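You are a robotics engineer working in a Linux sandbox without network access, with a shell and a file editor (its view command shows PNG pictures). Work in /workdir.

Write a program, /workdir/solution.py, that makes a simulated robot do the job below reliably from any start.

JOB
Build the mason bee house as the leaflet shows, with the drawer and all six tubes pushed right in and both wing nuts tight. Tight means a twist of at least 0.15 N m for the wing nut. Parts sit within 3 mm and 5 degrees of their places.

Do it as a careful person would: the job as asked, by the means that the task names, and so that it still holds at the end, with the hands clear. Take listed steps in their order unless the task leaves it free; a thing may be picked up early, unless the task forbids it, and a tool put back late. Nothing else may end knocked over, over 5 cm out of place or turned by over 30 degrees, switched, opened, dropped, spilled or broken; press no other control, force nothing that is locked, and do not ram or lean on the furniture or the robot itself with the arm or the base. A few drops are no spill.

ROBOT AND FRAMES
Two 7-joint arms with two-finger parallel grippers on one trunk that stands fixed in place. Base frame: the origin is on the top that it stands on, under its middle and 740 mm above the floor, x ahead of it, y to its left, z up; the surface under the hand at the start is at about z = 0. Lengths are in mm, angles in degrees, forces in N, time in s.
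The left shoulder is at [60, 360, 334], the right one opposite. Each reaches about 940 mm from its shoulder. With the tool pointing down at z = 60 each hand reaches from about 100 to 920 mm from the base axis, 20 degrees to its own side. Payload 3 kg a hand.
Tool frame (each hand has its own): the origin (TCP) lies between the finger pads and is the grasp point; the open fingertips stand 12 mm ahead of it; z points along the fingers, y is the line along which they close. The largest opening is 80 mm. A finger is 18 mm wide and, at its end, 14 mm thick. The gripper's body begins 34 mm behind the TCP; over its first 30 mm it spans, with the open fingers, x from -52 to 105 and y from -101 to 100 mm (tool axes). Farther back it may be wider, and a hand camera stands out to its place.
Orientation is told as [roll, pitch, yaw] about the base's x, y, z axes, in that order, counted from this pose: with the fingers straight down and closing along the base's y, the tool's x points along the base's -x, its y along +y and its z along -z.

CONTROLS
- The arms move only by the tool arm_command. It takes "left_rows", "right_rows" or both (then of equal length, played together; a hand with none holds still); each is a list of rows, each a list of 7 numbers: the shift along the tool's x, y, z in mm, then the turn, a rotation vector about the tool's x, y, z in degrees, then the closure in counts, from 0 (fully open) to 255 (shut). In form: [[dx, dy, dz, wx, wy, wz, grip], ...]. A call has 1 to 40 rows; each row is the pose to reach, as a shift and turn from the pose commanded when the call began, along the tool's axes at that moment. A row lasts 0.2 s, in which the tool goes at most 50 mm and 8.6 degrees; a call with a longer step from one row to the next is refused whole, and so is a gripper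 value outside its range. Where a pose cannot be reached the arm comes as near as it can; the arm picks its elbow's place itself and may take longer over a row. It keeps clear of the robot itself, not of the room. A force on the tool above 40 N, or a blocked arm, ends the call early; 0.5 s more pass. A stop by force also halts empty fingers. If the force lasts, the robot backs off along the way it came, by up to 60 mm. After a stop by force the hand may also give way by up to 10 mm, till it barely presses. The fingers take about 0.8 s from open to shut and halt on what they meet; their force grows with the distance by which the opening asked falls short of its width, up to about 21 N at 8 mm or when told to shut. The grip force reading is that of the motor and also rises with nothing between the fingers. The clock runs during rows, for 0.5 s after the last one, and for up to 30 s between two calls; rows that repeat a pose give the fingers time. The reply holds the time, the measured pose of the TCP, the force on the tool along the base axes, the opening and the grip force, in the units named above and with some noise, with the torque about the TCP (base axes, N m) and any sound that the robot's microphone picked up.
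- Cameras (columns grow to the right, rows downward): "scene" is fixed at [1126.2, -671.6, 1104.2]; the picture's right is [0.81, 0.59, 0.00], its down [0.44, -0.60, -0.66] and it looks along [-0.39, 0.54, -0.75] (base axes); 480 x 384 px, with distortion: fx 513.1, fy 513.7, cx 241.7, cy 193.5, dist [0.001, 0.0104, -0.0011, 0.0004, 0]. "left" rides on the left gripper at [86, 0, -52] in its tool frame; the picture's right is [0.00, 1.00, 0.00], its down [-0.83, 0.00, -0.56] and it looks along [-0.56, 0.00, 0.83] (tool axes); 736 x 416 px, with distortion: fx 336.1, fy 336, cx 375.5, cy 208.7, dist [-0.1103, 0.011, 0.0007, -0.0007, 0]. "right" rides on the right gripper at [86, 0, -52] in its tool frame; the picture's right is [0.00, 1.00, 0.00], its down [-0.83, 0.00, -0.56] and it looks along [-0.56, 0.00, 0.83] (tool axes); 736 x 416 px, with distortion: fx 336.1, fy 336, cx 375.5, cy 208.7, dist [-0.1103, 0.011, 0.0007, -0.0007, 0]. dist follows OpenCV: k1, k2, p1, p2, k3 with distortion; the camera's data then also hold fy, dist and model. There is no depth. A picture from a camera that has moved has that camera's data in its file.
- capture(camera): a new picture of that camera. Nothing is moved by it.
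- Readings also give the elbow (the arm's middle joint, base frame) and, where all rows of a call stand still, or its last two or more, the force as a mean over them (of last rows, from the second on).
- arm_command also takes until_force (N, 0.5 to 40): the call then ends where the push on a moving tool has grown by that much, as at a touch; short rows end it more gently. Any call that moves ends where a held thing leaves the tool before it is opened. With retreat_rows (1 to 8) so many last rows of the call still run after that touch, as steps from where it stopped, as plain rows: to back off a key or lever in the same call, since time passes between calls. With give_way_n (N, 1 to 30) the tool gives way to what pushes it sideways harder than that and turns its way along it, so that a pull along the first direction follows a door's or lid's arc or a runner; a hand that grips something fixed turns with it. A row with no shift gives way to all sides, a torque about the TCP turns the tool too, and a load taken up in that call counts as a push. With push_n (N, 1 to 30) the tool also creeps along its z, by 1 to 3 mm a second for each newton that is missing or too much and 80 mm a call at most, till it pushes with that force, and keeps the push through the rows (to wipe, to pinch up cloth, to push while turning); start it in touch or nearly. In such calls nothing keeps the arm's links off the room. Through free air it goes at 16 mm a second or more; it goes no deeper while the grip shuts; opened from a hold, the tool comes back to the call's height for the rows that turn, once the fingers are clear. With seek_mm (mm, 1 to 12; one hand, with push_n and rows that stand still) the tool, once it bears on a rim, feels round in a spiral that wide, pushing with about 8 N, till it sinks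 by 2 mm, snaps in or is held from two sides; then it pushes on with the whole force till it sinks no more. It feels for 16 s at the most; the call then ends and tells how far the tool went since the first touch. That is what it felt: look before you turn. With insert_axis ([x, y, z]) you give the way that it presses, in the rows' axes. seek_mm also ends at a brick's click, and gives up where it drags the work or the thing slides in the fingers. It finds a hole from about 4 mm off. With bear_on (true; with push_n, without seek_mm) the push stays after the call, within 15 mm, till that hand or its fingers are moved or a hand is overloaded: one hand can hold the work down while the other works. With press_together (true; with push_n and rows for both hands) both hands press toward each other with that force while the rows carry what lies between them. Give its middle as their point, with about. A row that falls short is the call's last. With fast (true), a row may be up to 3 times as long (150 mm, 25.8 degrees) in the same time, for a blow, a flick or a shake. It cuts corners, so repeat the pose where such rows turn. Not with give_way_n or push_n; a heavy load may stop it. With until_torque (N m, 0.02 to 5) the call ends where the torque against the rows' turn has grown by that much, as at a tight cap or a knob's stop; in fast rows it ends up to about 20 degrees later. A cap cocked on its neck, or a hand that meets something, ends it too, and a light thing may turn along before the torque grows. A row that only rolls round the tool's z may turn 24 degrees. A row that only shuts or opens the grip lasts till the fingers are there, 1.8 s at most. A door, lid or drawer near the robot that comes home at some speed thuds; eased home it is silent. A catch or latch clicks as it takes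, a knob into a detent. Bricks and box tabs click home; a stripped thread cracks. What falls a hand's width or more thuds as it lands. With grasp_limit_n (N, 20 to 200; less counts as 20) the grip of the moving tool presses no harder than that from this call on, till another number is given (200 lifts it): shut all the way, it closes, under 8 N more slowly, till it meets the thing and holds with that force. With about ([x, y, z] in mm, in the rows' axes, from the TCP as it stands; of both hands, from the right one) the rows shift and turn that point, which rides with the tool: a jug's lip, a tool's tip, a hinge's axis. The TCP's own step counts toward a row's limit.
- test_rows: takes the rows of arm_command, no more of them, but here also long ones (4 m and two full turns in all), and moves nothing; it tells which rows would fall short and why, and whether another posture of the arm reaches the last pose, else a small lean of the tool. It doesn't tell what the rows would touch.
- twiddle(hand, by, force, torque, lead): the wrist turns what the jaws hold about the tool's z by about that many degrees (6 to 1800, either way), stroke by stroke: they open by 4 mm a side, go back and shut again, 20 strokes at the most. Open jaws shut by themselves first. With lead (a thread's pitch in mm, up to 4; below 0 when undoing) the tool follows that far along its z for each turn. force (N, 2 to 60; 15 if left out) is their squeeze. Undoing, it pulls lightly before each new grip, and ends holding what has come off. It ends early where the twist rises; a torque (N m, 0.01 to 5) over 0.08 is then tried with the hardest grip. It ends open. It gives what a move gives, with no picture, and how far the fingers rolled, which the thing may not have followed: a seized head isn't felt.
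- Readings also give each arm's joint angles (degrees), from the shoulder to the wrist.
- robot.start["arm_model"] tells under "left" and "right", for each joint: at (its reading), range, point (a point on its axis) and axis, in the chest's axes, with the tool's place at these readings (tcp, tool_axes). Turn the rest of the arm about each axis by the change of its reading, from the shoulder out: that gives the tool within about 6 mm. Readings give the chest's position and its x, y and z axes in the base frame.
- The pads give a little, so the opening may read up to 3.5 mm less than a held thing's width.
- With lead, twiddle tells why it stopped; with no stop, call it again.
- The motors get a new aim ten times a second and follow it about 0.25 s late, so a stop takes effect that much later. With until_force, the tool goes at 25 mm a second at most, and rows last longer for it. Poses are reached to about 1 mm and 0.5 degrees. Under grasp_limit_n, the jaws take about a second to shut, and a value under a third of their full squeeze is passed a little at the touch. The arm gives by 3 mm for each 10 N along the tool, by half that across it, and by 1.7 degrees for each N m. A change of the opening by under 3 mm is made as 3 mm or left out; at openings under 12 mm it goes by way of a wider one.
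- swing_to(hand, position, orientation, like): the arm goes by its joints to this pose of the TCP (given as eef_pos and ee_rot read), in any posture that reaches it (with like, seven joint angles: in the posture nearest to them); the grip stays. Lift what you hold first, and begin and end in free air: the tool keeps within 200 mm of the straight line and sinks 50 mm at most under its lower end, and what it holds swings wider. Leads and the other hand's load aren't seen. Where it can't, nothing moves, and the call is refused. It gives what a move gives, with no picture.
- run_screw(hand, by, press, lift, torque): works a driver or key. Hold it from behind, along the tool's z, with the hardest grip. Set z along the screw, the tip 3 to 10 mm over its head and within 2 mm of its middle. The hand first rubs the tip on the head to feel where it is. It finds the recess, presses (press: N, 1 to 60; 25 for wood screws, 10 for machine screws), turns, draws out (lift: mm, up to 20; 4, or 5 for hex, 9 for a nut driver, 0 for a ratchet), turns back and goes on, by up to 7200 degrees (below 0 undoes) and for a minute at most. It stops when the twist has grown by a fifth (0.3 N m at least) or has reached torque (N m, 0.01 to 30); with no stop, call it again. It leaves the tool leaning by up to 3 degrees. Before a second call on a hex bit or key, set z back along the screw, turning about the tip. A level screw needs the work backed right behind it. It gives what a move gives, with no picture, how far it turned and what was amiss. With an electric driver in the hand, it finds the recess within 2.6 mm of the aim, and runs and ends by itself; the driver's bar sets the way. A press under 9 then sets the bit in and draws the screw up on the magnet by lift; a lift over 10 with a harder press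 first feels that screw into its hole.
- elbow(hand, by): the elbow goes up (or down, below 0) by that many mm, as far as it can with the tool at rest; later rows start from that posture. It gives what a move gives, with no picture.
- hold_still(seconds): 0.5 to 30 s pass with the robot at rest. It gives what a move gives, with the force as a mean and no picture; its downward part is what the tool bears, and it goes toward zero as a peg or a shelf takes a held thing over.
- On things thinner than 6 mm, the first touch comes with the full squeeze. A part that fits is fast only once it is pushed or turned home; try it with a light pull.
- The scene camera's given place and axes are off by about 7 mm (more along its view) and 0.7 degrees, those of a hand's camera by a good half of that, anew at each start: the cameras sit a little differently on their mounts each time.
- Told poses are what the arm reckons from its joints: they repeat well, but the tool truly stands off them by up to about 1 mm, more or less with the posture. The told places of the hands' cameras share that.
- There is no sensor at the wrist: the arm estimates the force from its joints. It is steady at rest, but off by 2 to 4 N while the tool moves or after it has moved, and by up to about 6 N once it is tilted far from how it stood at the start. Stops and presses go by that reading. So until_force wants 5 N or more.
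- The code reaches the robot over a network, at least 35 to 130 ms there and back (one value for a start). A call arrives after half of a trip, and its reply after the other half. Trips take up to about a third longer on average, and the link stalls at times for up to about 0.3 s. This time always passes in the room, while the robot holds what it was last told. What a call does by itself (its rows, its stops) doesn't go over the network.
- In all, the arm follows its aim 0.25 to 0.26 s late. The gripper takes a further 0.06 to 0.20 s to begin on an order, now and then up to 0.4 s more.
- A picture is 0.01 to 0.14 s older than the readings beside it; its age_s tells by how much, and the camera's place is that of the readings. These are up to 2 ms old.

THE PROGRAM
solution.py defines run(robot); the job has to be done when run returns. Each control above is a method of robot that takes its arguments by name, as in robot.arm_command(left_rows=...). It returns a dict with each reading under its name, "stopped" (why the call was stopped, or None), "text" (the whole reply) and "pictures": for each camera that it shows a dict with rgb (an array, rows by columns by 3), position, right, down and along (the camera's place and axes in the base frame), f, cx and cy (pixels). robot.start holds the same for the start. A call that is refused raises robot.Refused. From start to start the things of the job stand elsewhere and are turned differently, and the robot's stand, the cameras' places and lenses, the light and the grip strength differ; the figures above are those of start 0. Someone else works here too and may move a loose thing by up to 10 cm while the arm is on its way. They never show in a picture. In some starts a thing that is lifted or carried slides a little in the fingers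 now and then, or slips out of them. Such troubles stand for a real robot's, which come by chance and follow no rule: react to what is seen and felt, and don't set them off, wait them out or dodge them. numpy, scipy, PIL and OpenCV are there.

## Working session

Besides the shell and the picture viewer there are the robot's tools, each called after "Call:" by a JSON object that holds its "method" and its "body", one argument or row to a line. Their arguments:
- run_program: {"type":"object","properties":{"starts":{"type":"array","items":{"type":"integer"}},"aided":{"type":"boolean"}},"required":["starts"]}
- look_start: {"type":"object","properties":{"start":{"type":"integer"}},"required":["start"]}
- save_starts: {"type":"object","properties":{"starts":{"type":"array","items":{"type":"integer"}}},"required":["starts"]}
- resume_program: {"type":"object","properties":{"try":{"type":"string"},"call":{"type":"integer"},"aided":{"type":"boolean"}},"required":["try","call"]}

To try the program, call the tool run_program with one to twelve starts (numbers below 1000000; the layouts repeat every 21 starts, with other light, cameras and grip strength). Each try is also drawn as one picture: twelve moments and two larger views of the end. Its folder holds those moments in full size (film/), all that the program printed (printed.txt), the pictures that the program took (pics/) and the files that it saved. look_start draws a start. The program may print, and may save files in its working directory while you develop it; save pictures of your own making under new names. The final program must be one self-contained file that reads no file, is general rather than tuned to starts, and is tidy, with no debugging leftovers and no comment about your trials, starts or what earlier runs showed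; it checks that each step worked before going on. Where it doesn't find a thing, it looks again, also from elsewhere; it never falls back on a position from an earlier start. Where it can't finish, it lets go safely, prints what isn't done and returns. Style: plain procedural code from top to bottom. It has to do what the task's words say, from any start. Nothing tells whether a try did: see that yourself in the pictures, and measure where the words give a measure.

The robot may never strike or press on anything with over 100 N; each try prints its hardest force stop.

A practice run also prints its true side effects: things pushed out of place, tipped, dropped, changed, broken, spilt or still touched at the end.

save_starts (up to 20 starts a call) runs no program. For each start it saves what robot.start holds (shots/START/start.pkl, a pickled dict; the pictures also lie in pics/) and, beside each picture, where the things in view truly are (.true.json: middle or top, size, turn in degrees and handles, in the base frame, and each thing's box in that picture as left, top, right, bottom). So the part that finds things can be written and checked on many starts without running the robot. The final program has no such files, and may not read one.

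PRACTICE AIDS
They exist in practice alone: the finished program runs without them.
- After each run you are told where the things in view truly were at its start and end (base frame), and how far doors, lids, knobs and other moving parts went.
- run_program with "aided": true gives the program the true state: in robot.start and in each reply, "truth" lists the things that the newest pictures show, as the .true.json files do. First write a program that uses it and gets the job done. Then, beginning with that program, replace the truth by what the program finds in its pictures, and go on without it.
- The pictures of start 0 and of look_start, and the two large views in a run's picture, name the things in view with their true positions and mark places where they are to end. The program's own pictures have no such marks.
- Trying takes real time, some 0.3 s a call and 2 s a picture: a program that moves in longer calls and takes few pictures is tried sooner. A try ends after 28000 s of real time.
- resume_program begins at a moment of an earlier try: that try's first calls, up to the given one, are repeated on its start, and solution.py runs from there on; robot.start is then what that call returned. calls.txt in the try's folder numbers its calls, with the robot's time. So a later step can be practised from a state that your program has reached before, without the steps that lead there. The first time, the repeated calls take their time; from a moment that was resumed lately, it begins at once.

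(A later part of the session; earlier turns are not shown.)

```bash
cd /workdir && cat src/a_base.py src/b_arm.py
```

```text
"""Builds the mason bee house: drawer, nest block, six tubes, bird guard, roof and two wing nuts.

Things are found in the hand cameras' pictures by fitting edge models of them. Lengths are in mm,
angles in degrees, and poses are 4 x 4 matrices in the base frame unless said otherwise.
"""
from itertools import islice

import cv2
import numpy as np
from scipy.spatial.transform import Rotation

HANDS = ("left", "right")
TUBES = tuple(f"tube {i}" for i in range(1, 7))
NUTS = ("nut 1", "nut 2")
PARTS = ("drawer", "block", *TUBES, "guard", "roof", *NUTS)
BOARDS = ("tube board", "roof board")

ROBOT = {}      # the robot, its arm models and its newest readings
GRIP = {}       # hand -> closure last asked for
MOUNT = {}      # hand -> correction of its camera's pose on the gripper
WHITE = {}      # hand -> the tint in which its camera shows the table
PLACE = {}      # thing -> its pose, as last seen
HELD = {}       # hand -> (thing, its pose in the tool frame)
TAKEN = {}      # hand -> its pose when it took its load, the opening it came with, and the load's pose
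FITTED = {}     # part that is built in -> its pose in the shell's frame
SLOTS = []      # the poses of tubes in their rack
HOLDING = set()     # the hands that hold the house still
BLOCKED = []        # hands and poses that they didn't get to during the present step


# ---------------------------------------------------------------- poses

def shift(x, y, z):
    pose = np.eye(4)
    pose[:3, 3] = x, y, z
    return pose


def turn(x, y, z):
    """The turn by a rotation vector."""
    pose = np.eye(4)
    pose[:3, :3] = cv2.Rodrigues(np.radians(np.array([x, y, z], float)))[0]
    return pose


def flat(x, y, z, yaw):
    return shift(x, y, z) @ turn(0, 0, yaw)


def inverse(pose):
    back = np.eye(4)
    back[:3, :3] = pose[:3, :3].T
    back[:3, 3] = -pose[:3, 3] @ pose[:3, :3]
    return back


def apply(pose, points):
    return np.asarray(points, float) @ pose[:3, :3].T + pose[:3, 3]


def turn_of(pose):
    return np.degrees(cv2.Rodrigues(np.ascontiguousarray(pose[:3, :3]))[0].ravel())


def yaw_of(pose):
    return np.degrees(np.arctan2(pose[1, 0], pose[0, 0]))


def lean_of(pose):
    return np.degrees(np.arccos(np.clip(pose[2, 2], -1, 1)))


def wrap(angle):
    return (angle + 180) % 360 - 180


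def apart(a, b):
    """Distance and angle between two poses."""
    step = inverse(a) @ b
    return np.linalg.norm(step[:3, 3]), np.linalg.norm(turn_of(step))


def between(a, b, share):
    step = inverse(a) @ b
    return a @ shift(*step[:3, 3] * share) @ turn(*turn_of(step) * share)


def raised(pose, by):
    return shift(0, 0, by) @ pose


DOWN = turn(0, 180, 0)


def aimed(heading, lean):
    """The tool's turn with its camera on the heading's side and the fingers leaning that way from straight down."""
    return turn(0, 0, heading + 180) @ turn(0, lean, 0) @ DOWN


# ---------------------------------------------------------------- the things' shapes
# Each stands on z = 0 with its front toward -y. A box is (x0, x1, y0, y1, z0, z1), a ring is
# (middle, axis, radius), a rod is (middle, axis, radius, half length, radii of bores), and a plate is (outline, half thickness).

def mirrored(boxes):
    return boxes + [(-b[1], -b[0], *b[2:]) for b in boxes]


def in_boxes(points, boxes):
    return ((points[:, None] > boxes[:, :, 0]) & (points[:, None] < boxes[:, :, 1])).all(2).any(1)


def box_edges(boxes, step):
    """Points on the edges of a body made of boxes, and the edges' directions."""
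    points, ways = [np.zeros((0, 3))], [np.zeros((0, 3))]
    for box in boxes:
        for axis in range(3):
            u, v = (axis + 1) % 3, (axis + 2) % 3
            length = box[axis, 1] - box[axis, 0] - 2
            count = int(length // step)
            for corner in np.ndindex(2, 2):
                edge = np.zeros((count, 3))
                edge[:, axis] = box[axis, 0] + 1 + (np.arange(count) + 0.5) * length / max(count, 1)
                edge[:, u], edge[:, v] = box[u, corner[0]], box[v, corner[1]]
                solid = sum(in_boxes(edge + a * np.eye(3)[u] + b * np.eye(3)[v], boxes).astype(int)
                            for a in (-0.2, 0.2) for b in (-0.2, 0.2))
                points.append(edge[solid % 2 == 1])
                ways.append(np.tile(np.eye(3)[axis], (len(points[-1]), 1)))
    return np.vstack(points), np.vstack(ways)


def ring_edges(middle, axis, radius, count=16):
    angle = np.arange(count) * 2 * np.pi / count
    u, v = np.eye(3)[(axis + 1) % 3], np.eye(3)[(axis + 2) % 3]
    out = np.outer(np.cos(angle), u) + np.outer(np.sin(angle), v)
    return np.array(middle) + radius * out, np.cross(np.eye(3)[axis], out)


def line_edges(corners, step):
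    corners = np.array(corners, float)
    points, ways = [], []
    for a, b in zip(corners, corners[1:]):
        length = np.linalg.norm(b - a)
        count = max(1, int(length // step))
        points.append(a + np.outer((np.arange(count) + 0.5) / count, b - a))
        ways.append(np.tile((b - a) / length, (count, 1)))
    return np.vstack(points), np.vstack(ways)


def skin(boxes, step):
    """Points all over the faces of boxes."""
    points = []
    for box in np.array(boxes, float).reshape(-1, 3, 2):
        grid = np.meshgrid(*[np.linspace(a, b, int(np.ceil((b - a) / step)) + 1) for a, b in box])
        grid = np.stack(grid, -1).reshape(-1, 3)
        points.append(grid[((grid == box[:, 0]) | (grid == box[:, 1])).any(1)])
    return np.vstack(points)


def shape(boxes=(), rings=(), rods=(), lines=(), plates=(), bulk=(), core=(), step=4):
    """Boxes, rings, rods, lines and plates give a thing's edges. Boxes and core hide them; boxes and bulk take up room."""
    boxes = np.array(boxes, float).reshape(-1, 3, 2)
    solid = np.vstack([boxes, np.array(bulk, float).reshape(-1, 3, 2)])
    edges = [box_edges(boxes, step)] + [ring_edges(*r) for r in rings] + [line_edges(c, step) for c in lines]
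    low, high = solid[:, :, 0].min(0), solid[:, :, 1].max(0)
    return {"boxes": boxes, "solid": solid, "core": np.vstack([boxes, np.array(core, float).reshape(-1, 3, 2)]),
            "rods": rods, "plates": [(*line_edges(c, step), half) for c, half in plates],
            "low": low, "high": high, "middle": (low + high) / 2,
            "points": np.vstack([e[0] for e in edges]), "ways": np.vstack([e[1] for e in edges]),
            "skin": skin(solid, 15)}


HOLES = [(x, -50, z) for z in (18, 48) for x in (-34, 0, 34)]
WING = [(6.5, 0, 2.4), (12, 0, 3.8), (16, 0, 11), (16.7, 0, 13.4), (15.4, 0, 16), (12.8, 0, 17), (10.3, 0, 15.6),
        (6.2, 0, 9.5)]
PAD = [((9, 49.15, -5), (9, 49.15, 8)), ((9, 42.5, 9.25), (9, 48, 9.25)),
       ((6, 47.4, -6.5), (-5, 47.4, -6.5)), ((-6.75, 42, -6.5), (-6.75, 46.5, -6.5))]
SHAPES = {
    "pads": shape(lines=[np.multiply(line, (1, side, 1)) for line in PAD for side in (-1, 1)],
                  bulk=[(-9, 9, -49, 49, -7, 9)], step=0.6),
    "shell": shape(
        boxes=[(-75, 75, 70.5, 82.5, 0, 135), (-61.2, 61.2, -82.5, 70.5, 0, 11.5), (-61.2, 61.2, -82.5, 70.5, 40, 47.5),
               (-61.2, 61.2, -38, -32.2, 47.5, 52.5)]
        + mirrored([(67.2, 75, -82.5, 70.5, 0, 135), (61.2, 67.2, -82.5, 70.5, 0, 47.5),
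                    (61.2, 67.2, -82.5, -75.5, 47.5, 135), (61.2, 67.2, -68, 70.5, 47.5, 135)]),
        bulk=mirrored([(65, 71, -9, -3, 135, 156)])),
    "drawer": shape(
        boxes=[(-59.7, 59.7, -30, -23, 0, 25.6), (-59.7, 59.7, 43.2, 48.4, 0, 23.8), (-54.6, 54.6, -23, 43.2, 0, 4),
               (-7, 7, -48.5, -30, 6.5, 19.5)] + mirrored([(54.6, 59.7, -23, 43.2, 0, 23.8)]), step=3),
    "block": shape(boxes=[(-59.8, 59.8, -50, 50, 0, 66), (-8.9, 8.9, -34.3, 34.3, 66, 83.2)],
                   rings=[(hole, 1, 6.85) for hole in HOLES], step=3),
    "tube": shape(rods=[((0, 0, 0), 1, 6.5, 60, ())], bulk=[(-6.5, 6.5, -60, 60, -6.5, 6.5)]),
    "guard": shape(boxes=[(-66, 66, -3, 3, 0, 9), (-66, 66, -3, 3, 78, 87)] + mirrored([(57, 66, -3, 3, 9, 78)]),
                   lines=[np.linspace((x, -2, z), (x, 2, z), 13) for x in (-66, 66) for z in (0, 87)], step=3),
    "roof": shape(boxes=[(-90, 90, -95, 95, 0, 10), (-10, 10, -95, 95, 10, 25.5)],
                  rings=[((x, 0, 10), 2, 4) for x in (-68, 68)]),
    "nut": shape(rods=[((0, 0, 4.6), 2, 6.8, 4.6, (3.2,))],
                 plates=[(WING, 1.7), ([(-x, y, z) for x, y, z in WING[::-1]], 1.7)],
                 bulk=[(-7, 7, -7, 7, 0, 9.2), (-16.7, 16.7, -2, 2, 3, 17)], step=1.2,
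                 core=[(-a, a, -b, b, 0, 9.2) for a, b in ((6.3, 2.5), (4.8, 4.8), (2.5, 6.3))]
                 + mirrored([(x, x + 5, -1.7, 1.7, z, z + 5.5) for x, z in ((7, 4), (8.7, 7.5), (10.6, 10.4))])),
    "stud": shape(rods=[((0, 0, 5), 2, 3, 5, ())], bulk=[(-3, 3, -3, 3, 0, 10)], step=1),
    "stand": shape(bulk=mirrored([(33, 57, -11, 11, 0, 18)])),
    "rack": shape(bulk=[(-96, 96, -128, -124, 8, 22), (-96, 96, -52, -48, 8, 22)]),
    "tube board": shape(boxes=[(-105, 105, -155, 155, 0, 7.5)], step=6),
    "roof board": shape(boxes=[(-120, 120, -160, 160, 0, 7.5)], step=6),
    "leaflet": shape(lines=[[(-200, 0, z), (200, 0, z)] for z in (0, 99, 190)]
                     + [[(68, 0, 14), (132, 0, 14), (132, 0, 85), (68, 0, 85), (68, 0, 14)]],
                     bulk=[(-212, 212, 0, 60, 0, 302)], step=6),
}


def kind_of(name):
    return name.rstrip("0123456789 ")


def shape_of(name):
    return SHAPES[kind_of(name)]


def middle_of(name):
    return apply(PLACE[name], shape_of(name)["middle"])


def levelled(name):
    """A thing's pose, made level on the table or a board, with its middle left in place."""
    x, y, _ = shape_of(name)["middle"]
    return flat(*middle_of(name)[:2], 8 * (PLACE[name][2, 3] > 4), yaw_of(PLACE[name])) @ shift(-x, -y, 0)


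def finger_boxes(gap):
    """The two fingers in the tool frame, as steps from the tips to the gripper's body."""
    steps = [(9, 0, 13.5, -6, 12), (10, 0, 19, -13, -6), (10, 5, 24, -20, -13), (11, 6, 28, -34, -20)]
    boxes = [(-w, w, gap / 2 + a, gap / 2 + b, z0, z1) for w, a, b, z0, z1 in steps]
    return np.array(boxes + [(b[0], b[1], -b[3], -b[2], b[4], b[5]) for b in boxes], float).reshape(-1, 3, 2)


HAND_SKIN = np.vstack([
    skin([(-19, 19, -102, 102, -108, -34), (-55, -19, -18, 18, -84, -44), (-25, 25, -98, 98, -152, -112)], 11),
    apply(shift(92, 0, -65) @ turn(0, -34, 0), skin([(-14, 14, -15, 15, -13, 13)], 10)),
    line_edges([(25, 0, -88), (80, 0, -68)], 8)[0]])


# ---------------------------------------------------------------- reach and clearance

def tool_of(hand):
    now = ROBOT["now"]
    pose = shift(*now[hand + "_eef_pos"])
    pose[:3, :3] = Rotation.from_euler("xyz", now[hand + "_ee_rot"], degrees=True).as_matrix()
    return pose @ DOWN


def joints_of(hand):
    return np.array(ROBOT["now"][hand + "_joint angles"])


def gap_of(hand):
    return ROBOT["now"][hand + "_finger_gap"]


def read_arm(start, hand):
    model = start["arm_model"][hand]
    chest = shift(*start["chest position"])
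    chest[:3, :3] = np.array(start["chest axes"]).T
    tool = shift(*model["tcp"])
    tool[:3, :3] = Rotation.from_matrix(np.array(model["tool_axes"]).T).as_matrix()
    axes = np.array(model["axis"]) @ chest[:3, :3].T
    return {"at": np.array(model["at"]), "range": np.array(model["range"]), "tool": chest @ tool,
            "points": apply(chest, model["point"]), "axes": axes / np.linalg.norm(axes, axis=1)[:, None]}


def forward(hand, joints):
    """The tool's pose, and a point and the axis of each joint."""
    arm = ROBOT[hand]
    spin, move = np.eye(3), np.zeros(3)
    points, axes = np.zeros((7, 3)), np.zeros((7, 3))
    for i, angle in enumerate(np.radians(joints - arm["at"])):
        points[i], axes[i] = spin @ arm["points"][i] + move, spin @ arm["axes"][i]
        spin = spin @ cv2.Rodrigues(arm["axes"][i] * angle)[0]
        move = points[i] - spin @ arm["points"][i]
    pose = shift(*move)
    pose[:3, :3] = spin
    return pose @ arm["tool"], points, axes


def first_guess(hand, pose):
    """The start's posture, with the shoulder and the last joint turned toward the pose."""
    arm = ROBOT[hand]
    joints = arm["at"].copy()
    have, want = arm["tool"][:3, 3] - arm["points"][0], apply(pose, (0, 0, -200)) - arm["points"][0]
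    joints[0] += arm["axes"][0][2] * wrap(np.degrees(np.arctan2(want[1], want[0]) - np.arctan2(have[1], have[0])))
    tool, _, axes = forward(hand, joints)
    step = inverse(tool) @ pose
    twist = np.degrees(np.arctan2(step[1, 0] - step[0, 1], step[0, 0] + step[1, 1]))
    joints[6] += twist * np.sign(axes[6] @ tool[:3, 2])
    return joints


def solve(hand, pose, seed=None, spare=5):
    """Joint angles that reach the pose and keep off their limits, or None. With a seed, those next to it."""
    limits = ROBOT[hand]["range"] + [spare, -spare]
    limits[3] = 30 + 2 * spare, limits[3, 1] + 0.7 * spare
    joints = first_guess(hand, pose) if seed is None else seed.copy()
    for round_ in range(40):
        if seed is None:
            joints[6] = limits[6].mean() + wrap(joints[6] - limits[6].mean())
        tool, points, axes = forward(hand, joints)
        error = np.r_[(pose[:3, 3] - tool[:3, 3]) / 300, np.radians(turn_of(pose @ inverse(tool)))]
        size = np.linalg.norm(error)
        if size < 0.001 and (seed is not None or round_ > 5):
            return joints if ((joints >= limits[:, 0]) & (joints <= limits[:, 1])).all() else None
        if round_ > 16 and size > 0.04:
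            break
        slope = np.vstack([np.cross(axes, tool[:3, 3] - points).T / 300, axes.T])
        undo = slope.T @ np.linalg.inv(slope @ slope.T + 0.001 * np.eye(6))
        step = undo @ error * min(1, 0.5 / max(size, 1e-9))
        if seed is None and round_ < 8:
            wish = np.radians(np.clip(joints, limits[:, 0] + 20, limits[:, 1] - 20) - joints)
            wish[2] -= np.radians(joints[2])
            step += 0.7 * (wish - undo @ (slope @ wish))
        joints = joints + np.degrees(step) * min(1, 0.6 / max(np.abs(step).max(), 1e-9))
    return None


def arm_balls(hand, joints):
    """Balls that cover the wrist and the forearm with the bulge on its one side, and their radii."""
    tool, points, axes = forward(hand, joints)
    head = apply(tool, [(0, 0, -140), (0, 0, -190), (0, 0, -235)])
    link = [(head[2] + points[4]) / 2] + [points[4] + (points[3] - points[4]) * s for s in np.linspace(0, 1, 7)]
    bulge = [link[1] + 75 * axes[5], link[2] + 60 * axes[5]]
    return np.vstack([head, link, bulge]), np.array([50, 52, 55, 62] + [78] * 7 + [53] * 2, float)


def body_balls(hand, joints):
    """Balls that cover a whole arm with its hand, and their radii."""
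    tool, points, _ = forward(hand, joints)
    balls, radii = arm_balls(hand, joints)
    palm = apply(tool, [(0, -70, -70), (0, 0, -70), (0, 70, -70), (90, 0, -65), (0, 0, -10)])
    upper = [points[0] + (points[2] - points[0]) * s for s in (0, 0.5, 1)]
    post = [points[0] - (0, 0, down) for down in (100, 200, 300)]
    return np.vstack([balls, palm, upper, post]), np.r_[radii, 55, 58, 55, 28, 45, 105, 85, 85, 80, 75, 85]


def distances(points, skip=()):
    """How far each point is from the nearest thing that stands about, up to 120 mm."""
    nearest = np.full(len(points), 120.0)
    for name, pose in PLACE.items():
        if name in skip:
            continue
        model = shape_of(name)
        local = apply(inverse(pose), points)
        close = (np.maximum(model["low"] - local, local - model["high"]).max(1) < nearest).nonzero()[0]
        if len(close):
            out = np.maximum(model["solid"][:, :, 0] - local[close, None], local[close, None] - model["solid"][:, :, 1])
            nearest[close] = np.minimum(nearest[close], np.linalg.norm(np.maximum(out, 0), axis=2).min(1))
    return nearest


def hand_room(pose, gap, touch=()):
    """The room round the gripper. The fingers need a third as much, and none from the things named in touch."""
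    body, fingers = apply(pose, HAND_SKIN), apply(pose, skin(finger_boxes(gap), 10))
    return min(distances(body).min(), body[:, 2].min(), 3 * distances(fingers, touch).min(), 3 * fingers[:, 2].min())


def arm_room(hand, joints, other_joints):
    """The room between this arm and the things, the table, the trunk and the other arm."""
    balls, radii = arm_balls(hand, joints)
    mine, my_radii = body_balls(hand, joints)
    others, their_radii = body_balls(other(hand), other_joints)
    spans = np.linalg.norm(mine[:, None] - others, axis=2) - my_radii[:, None] - their_radii
    trunk = np.linalg.norm(mine[:, :2], axis=1) - my_radii - 55
    return min((np.minimum(distances(balls), balls[:, 2]) - radii).min(), spans.min(), trunk.min())


def load_room(name, pose, touch=()):
    return distances(apply(pose, shape_of(name)["skin"]), (name, *touch)).min()


def other(hand):
    return HANDS[1 - HANDS.index(hand)]


def busy(hand):
    return hand in HELD or hand in HOLDING


def passable(hand, poses, gap, touch=(), spare=5, room=3, other_joints=None):
    """Whether the arm can pass through some poses, with so many degrees to spare in its joints."""
    if other_joints is None:
        other_joints = joints_of(other(hand)) if busy(other(hand)) else ROBOT[other(hand)]["parked"]
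    if any(who == hand and np.less(apart(pose, missed), (30, 8)).all() for who, missed in BLOCKED for pose in poses):
        return False
    if any(hand_room(pose, gap, touch) < room for pose in poses[::-1]):
        return False
    joints = None
    for pose in poses:
        joints = solve(hand, pose, joints, spare)
        if joints is None or arm_room(hand, joints, other_joints) < spare:
            return False
    return True


# ---------------------------------------------------------------- moving

def order(control, **arguments):
    """Calls a control, keeps its readings, and tells whether it ran to its end. A refusal gives None."""
    try:
        ROBOT["now"] = getattr(ROBOT["robot"], control)(**arguments)
    except ROBOT["robot"].Refused:
        return None
    return not ROBOT["now"]["stopped"]


def play(hand, poses, **options):
    base = tool_of(hand)
    count = 40 if max(apart(base, pose)[1] for pose in poses) < 150 else 18
    for first in range(0, len(poses), count):
        steps = [inverse(base) @ pose for pose in poses[first:first + count]]
        rows = [[*map(float, np.r_[step[:3, 3], turn_of(step)]), GRIP[hand]] for step in steps]
        if not order("arm_command", **{hand + "_rows": rows}, **options):
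            return False
        base = base @ steps[-1]
    return True


def eased(count):
    """Shares of a way that begin and end at half speed."""
    steps = np.minimum(np.minimum(np.arange(count) + 1, count - np.arange(count)), 2)
    return np.cumsum(steps) / steps.sum()


def glide(hand, goal, step=30, **options):
    """Goes straight to a pose, by so many mm a row at most."""
    start = tool_of(hand)
    length, angle = apart(start, goal)
    rows = max(length / step, angle / 7, 0.1)
    return play(hand, [between(start, goal, s) for s in eased(int(np.ceil(rows)) + (rows > 0.5))], **options)


def settle(hand, goal, step=10):
    """Goes to a pose in free air and takes out what is left of the arm's lag."""
    for _ in range(3):
        length, angle = apart(tool_of(hand), goal)
        if length < 0.2 and angle < 0.15:
            break
        if not glide(hand, goal, step):
            return False
        order("hold_still", seconds=0.5)
    return True


def open_to(hand, gap):
    GRIP[hand] = int(round(255 * (1 - gap / 80)))
    order("arm_command", **{hand + "_rows": [[0, 0, 0, 0, 0, 0, GRIP[hand]]]})


def way_room(hand, joints):
    """The least room that the hand, the arm and what is carried have in a posture."""
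    tool = forward(hand, joints)[0]
    room = min(hand_room(tool, gap_of(hand)), arm_room(hand, joints, joints_of(other(hand))) + 15)
    if hand in HELD:
        name, grasp = HELD[hand]
        points = apply(tool @ grasp, shape_of(name)["skin"])
        room = min(room, distances(points).min(), points[:, 2].min())
    return room


def follow(hand, start, goal, joints):
    """The joint angles along a straight way, or None if the arm can't follow it."""
    length, angle = apart(start, goal)
    stops = []
    for share in np.linspace(0, 1, int(max(length / 15, angle / 7)) + 2):
        joints = solve(hand, between(start, goal, share), joints, spare=1)
        if joints is None:
            return None
        stops.append(joints)
    return stops


def swing(hand, pose, joints):
    angles = Rotation.from_matrix((pose @ inverse(DOWN))[:3, :3]).as_euler("xyz", degrees=True)
    done = order("swing_to", hand=hand, position=pose[:3, 3].tolist(), orientation=angles.tolist(), like=joints.tolist())
    if done is not None:
        return done
    start = joints_of(hand)
    count = int(np.abs(joints - start).sum() / 6) + 3
    return play(hand, [forward(hand, start + (joints - start) * s)[0] for s in eased(count)]) and glide(hand, pose)


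def rise(hand, pose, joints, height, need):
    """The pose and the joint angles that the hand gets to by going straight up, to a height at the most."""
    while pose[2, 3] < height - 5:
        above = raised(pose, min(25, height - pose[2, 3]))
        higher = solve(hand, above, joints, spare=1)
        if higher is None or way_room(hand, higher) < need:
            break
        pose, joints = above, higher
    return pose, joints


def roomy(hand, stops, least, gain):
    """Whether the arm has room in a row of postures. Next to its ends less will do."""
    ramp = np.arange(len(stops)) * gain - 4
    needs = np.minimum(np.minimum(way_room(hand, stops[0]) + ramp, way_room(hand, stops[-1]) + ramp[::-1]), 25)
    return all(way_room(hand, stops[i]) >= max(needs[i], least) for i in np.argsort(np.arange(len(stops)) % 4))


def escape(hand, pose, joints):
    """A pose next to a cramped one that has more room and a straight way to it, and its joint angles."""
    best, now = (pose, joints), way_room(hand, joints)
    ways = [-pose[:3, 2]] + [apply(turn(0, 0, angle), (1, 0, up)) for angle in range(0, 360, 45) for up in (0, 1)]
    for way in ways if now < 25 else ():
        goal = shift(*50 * way / np.linalg.norm(way)) @ pose
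        stops = follow(hand, pose, goal, joints)
        if stops and min(way_room(hand, stop) for stop in stops) > now - 2 and way_room(hand, stops[-1]) > way_room(hand, best[1]):
            best = goal, stops[-1]
    return best


def route(hand, start, now, goal, joints, asides):
    """A clear way between two poses with their joint angles, or None: straight if it can be, else up, round and down.

    Each leg is a pose, with the joint angles to swing to or None for a straight leg. A tube may droop, so it goes high.
    """
    need = min(20, way_room(hand, now) - 2, way_room(hand, joints) - 2)
    high = hand in HELD and HELD[hand][0] in TUBES
    stops = follow(hand, start, goal, now)
    if stops and (len(stops) < 8 or not high and np.abs(stops[-1] - joints).max() < 12) and roomy(hand, stops, need, 1.5):
        return [(goal, None)]
    ends = [(*rise(hand, start, now, height, need), *rise(hand, goal, joints, height, need))
            for height in ((240, 280, 340, 400, 180) if high else (0, 130, 180, 230, 280, 340, 400))]
    limits = ROBOT[hand]["range"] + [4, -4]
    for aside in asides:
        for arch in (0, 12, 25, 40):
            detour = np.array([aside, -arch, 0, -arch / 2, 0, 1.5 * arch, 0])
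            for first, a, last, b in ends:
                vias = [np.clip(via + detour, *limits.T) for via in (a, b) if detour.any()]
                legs = sorted(zip([a] + vias, vias + [b]), key=lambda leg: np.abs(leg[0] - leg[1]).max())
                if (min(way_room(hand, a), way_room(hand, b)) >= (10 if vias else 25)
                        and all(roomy(hand, np.linspace(p, q, int(np.abs(q - p).max() / 4) + 3), 8, 0.7) for p, q in legs)):
                    return ([(first, None)] * (first is not start) + [(forward(hand, via)[0], via) for via in vias]
                            + [(last, b)] + [(goal, None)] * (last is not goal))
    return None


def way_to(hand, goal):
    """The legs of a clear way to a pose, if need be out of a cramped spot and into one. None if there is no way."""
    joints = solve(hand, goal, spare=2)
    if joints is None or arm_room(hand, joints, joints_of(other(hand))) < -4:
        return None
    legs = route(hand, tool_of(hand), joints_of(hand), goal, joints, (0,))
    if legs is None:
        first, last = escape(hand, tool_of(hand), joints_of(hand)), escape(hand, goal, joints)
        legs = route(hand, *first, *last, (0, -20, 20, -40))
        legs = legs and [(first[0], None), *legs] + [(goal, None)] * (last[0] is not goal)
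    return legs


def go(hand, pose, joints):
    return glide(hand, pose) if joints is None else swing(hand, pose, joints)


def travel(hand, goal, alone=True):
    """Takes the hand to a pose by a clear way, and tells whether it got there. If it works alone, the other makes way.

    An empty hand that meets something goes back to where it was free.
    """
    if alone and not busy(other(hand)):
        park(other(hand))
    for leg in way_to(hand, goal) or ():
        back = tool_of(hand), None if leg[1] is None else joints_of(hand)
        if not go(hand, *leg):
            if hand in HELD:
                return False
            go(hand, *back)
            break
    return arrived(hand, goal)


def arrived(hand, goal, slack=6):
    """Whether the hand is at a pose. If not, the pose is shunned for the rest of the step."""
    there = all(np.less(apart(tool_of(hand), goal), (slack, 4)))
    if not there:
        BLOCKED.append((hand, goal))
    return there


PARKED = {"left": shift(400, 450, 420) @ DOWN, "right": shift(400, -450, 420) @ DOWN}


def park(hand):
    return apart(tool_of(hand), PARKED[hand])[0] < 10 or travel(hand, PARKED[hand], alone=False)
```

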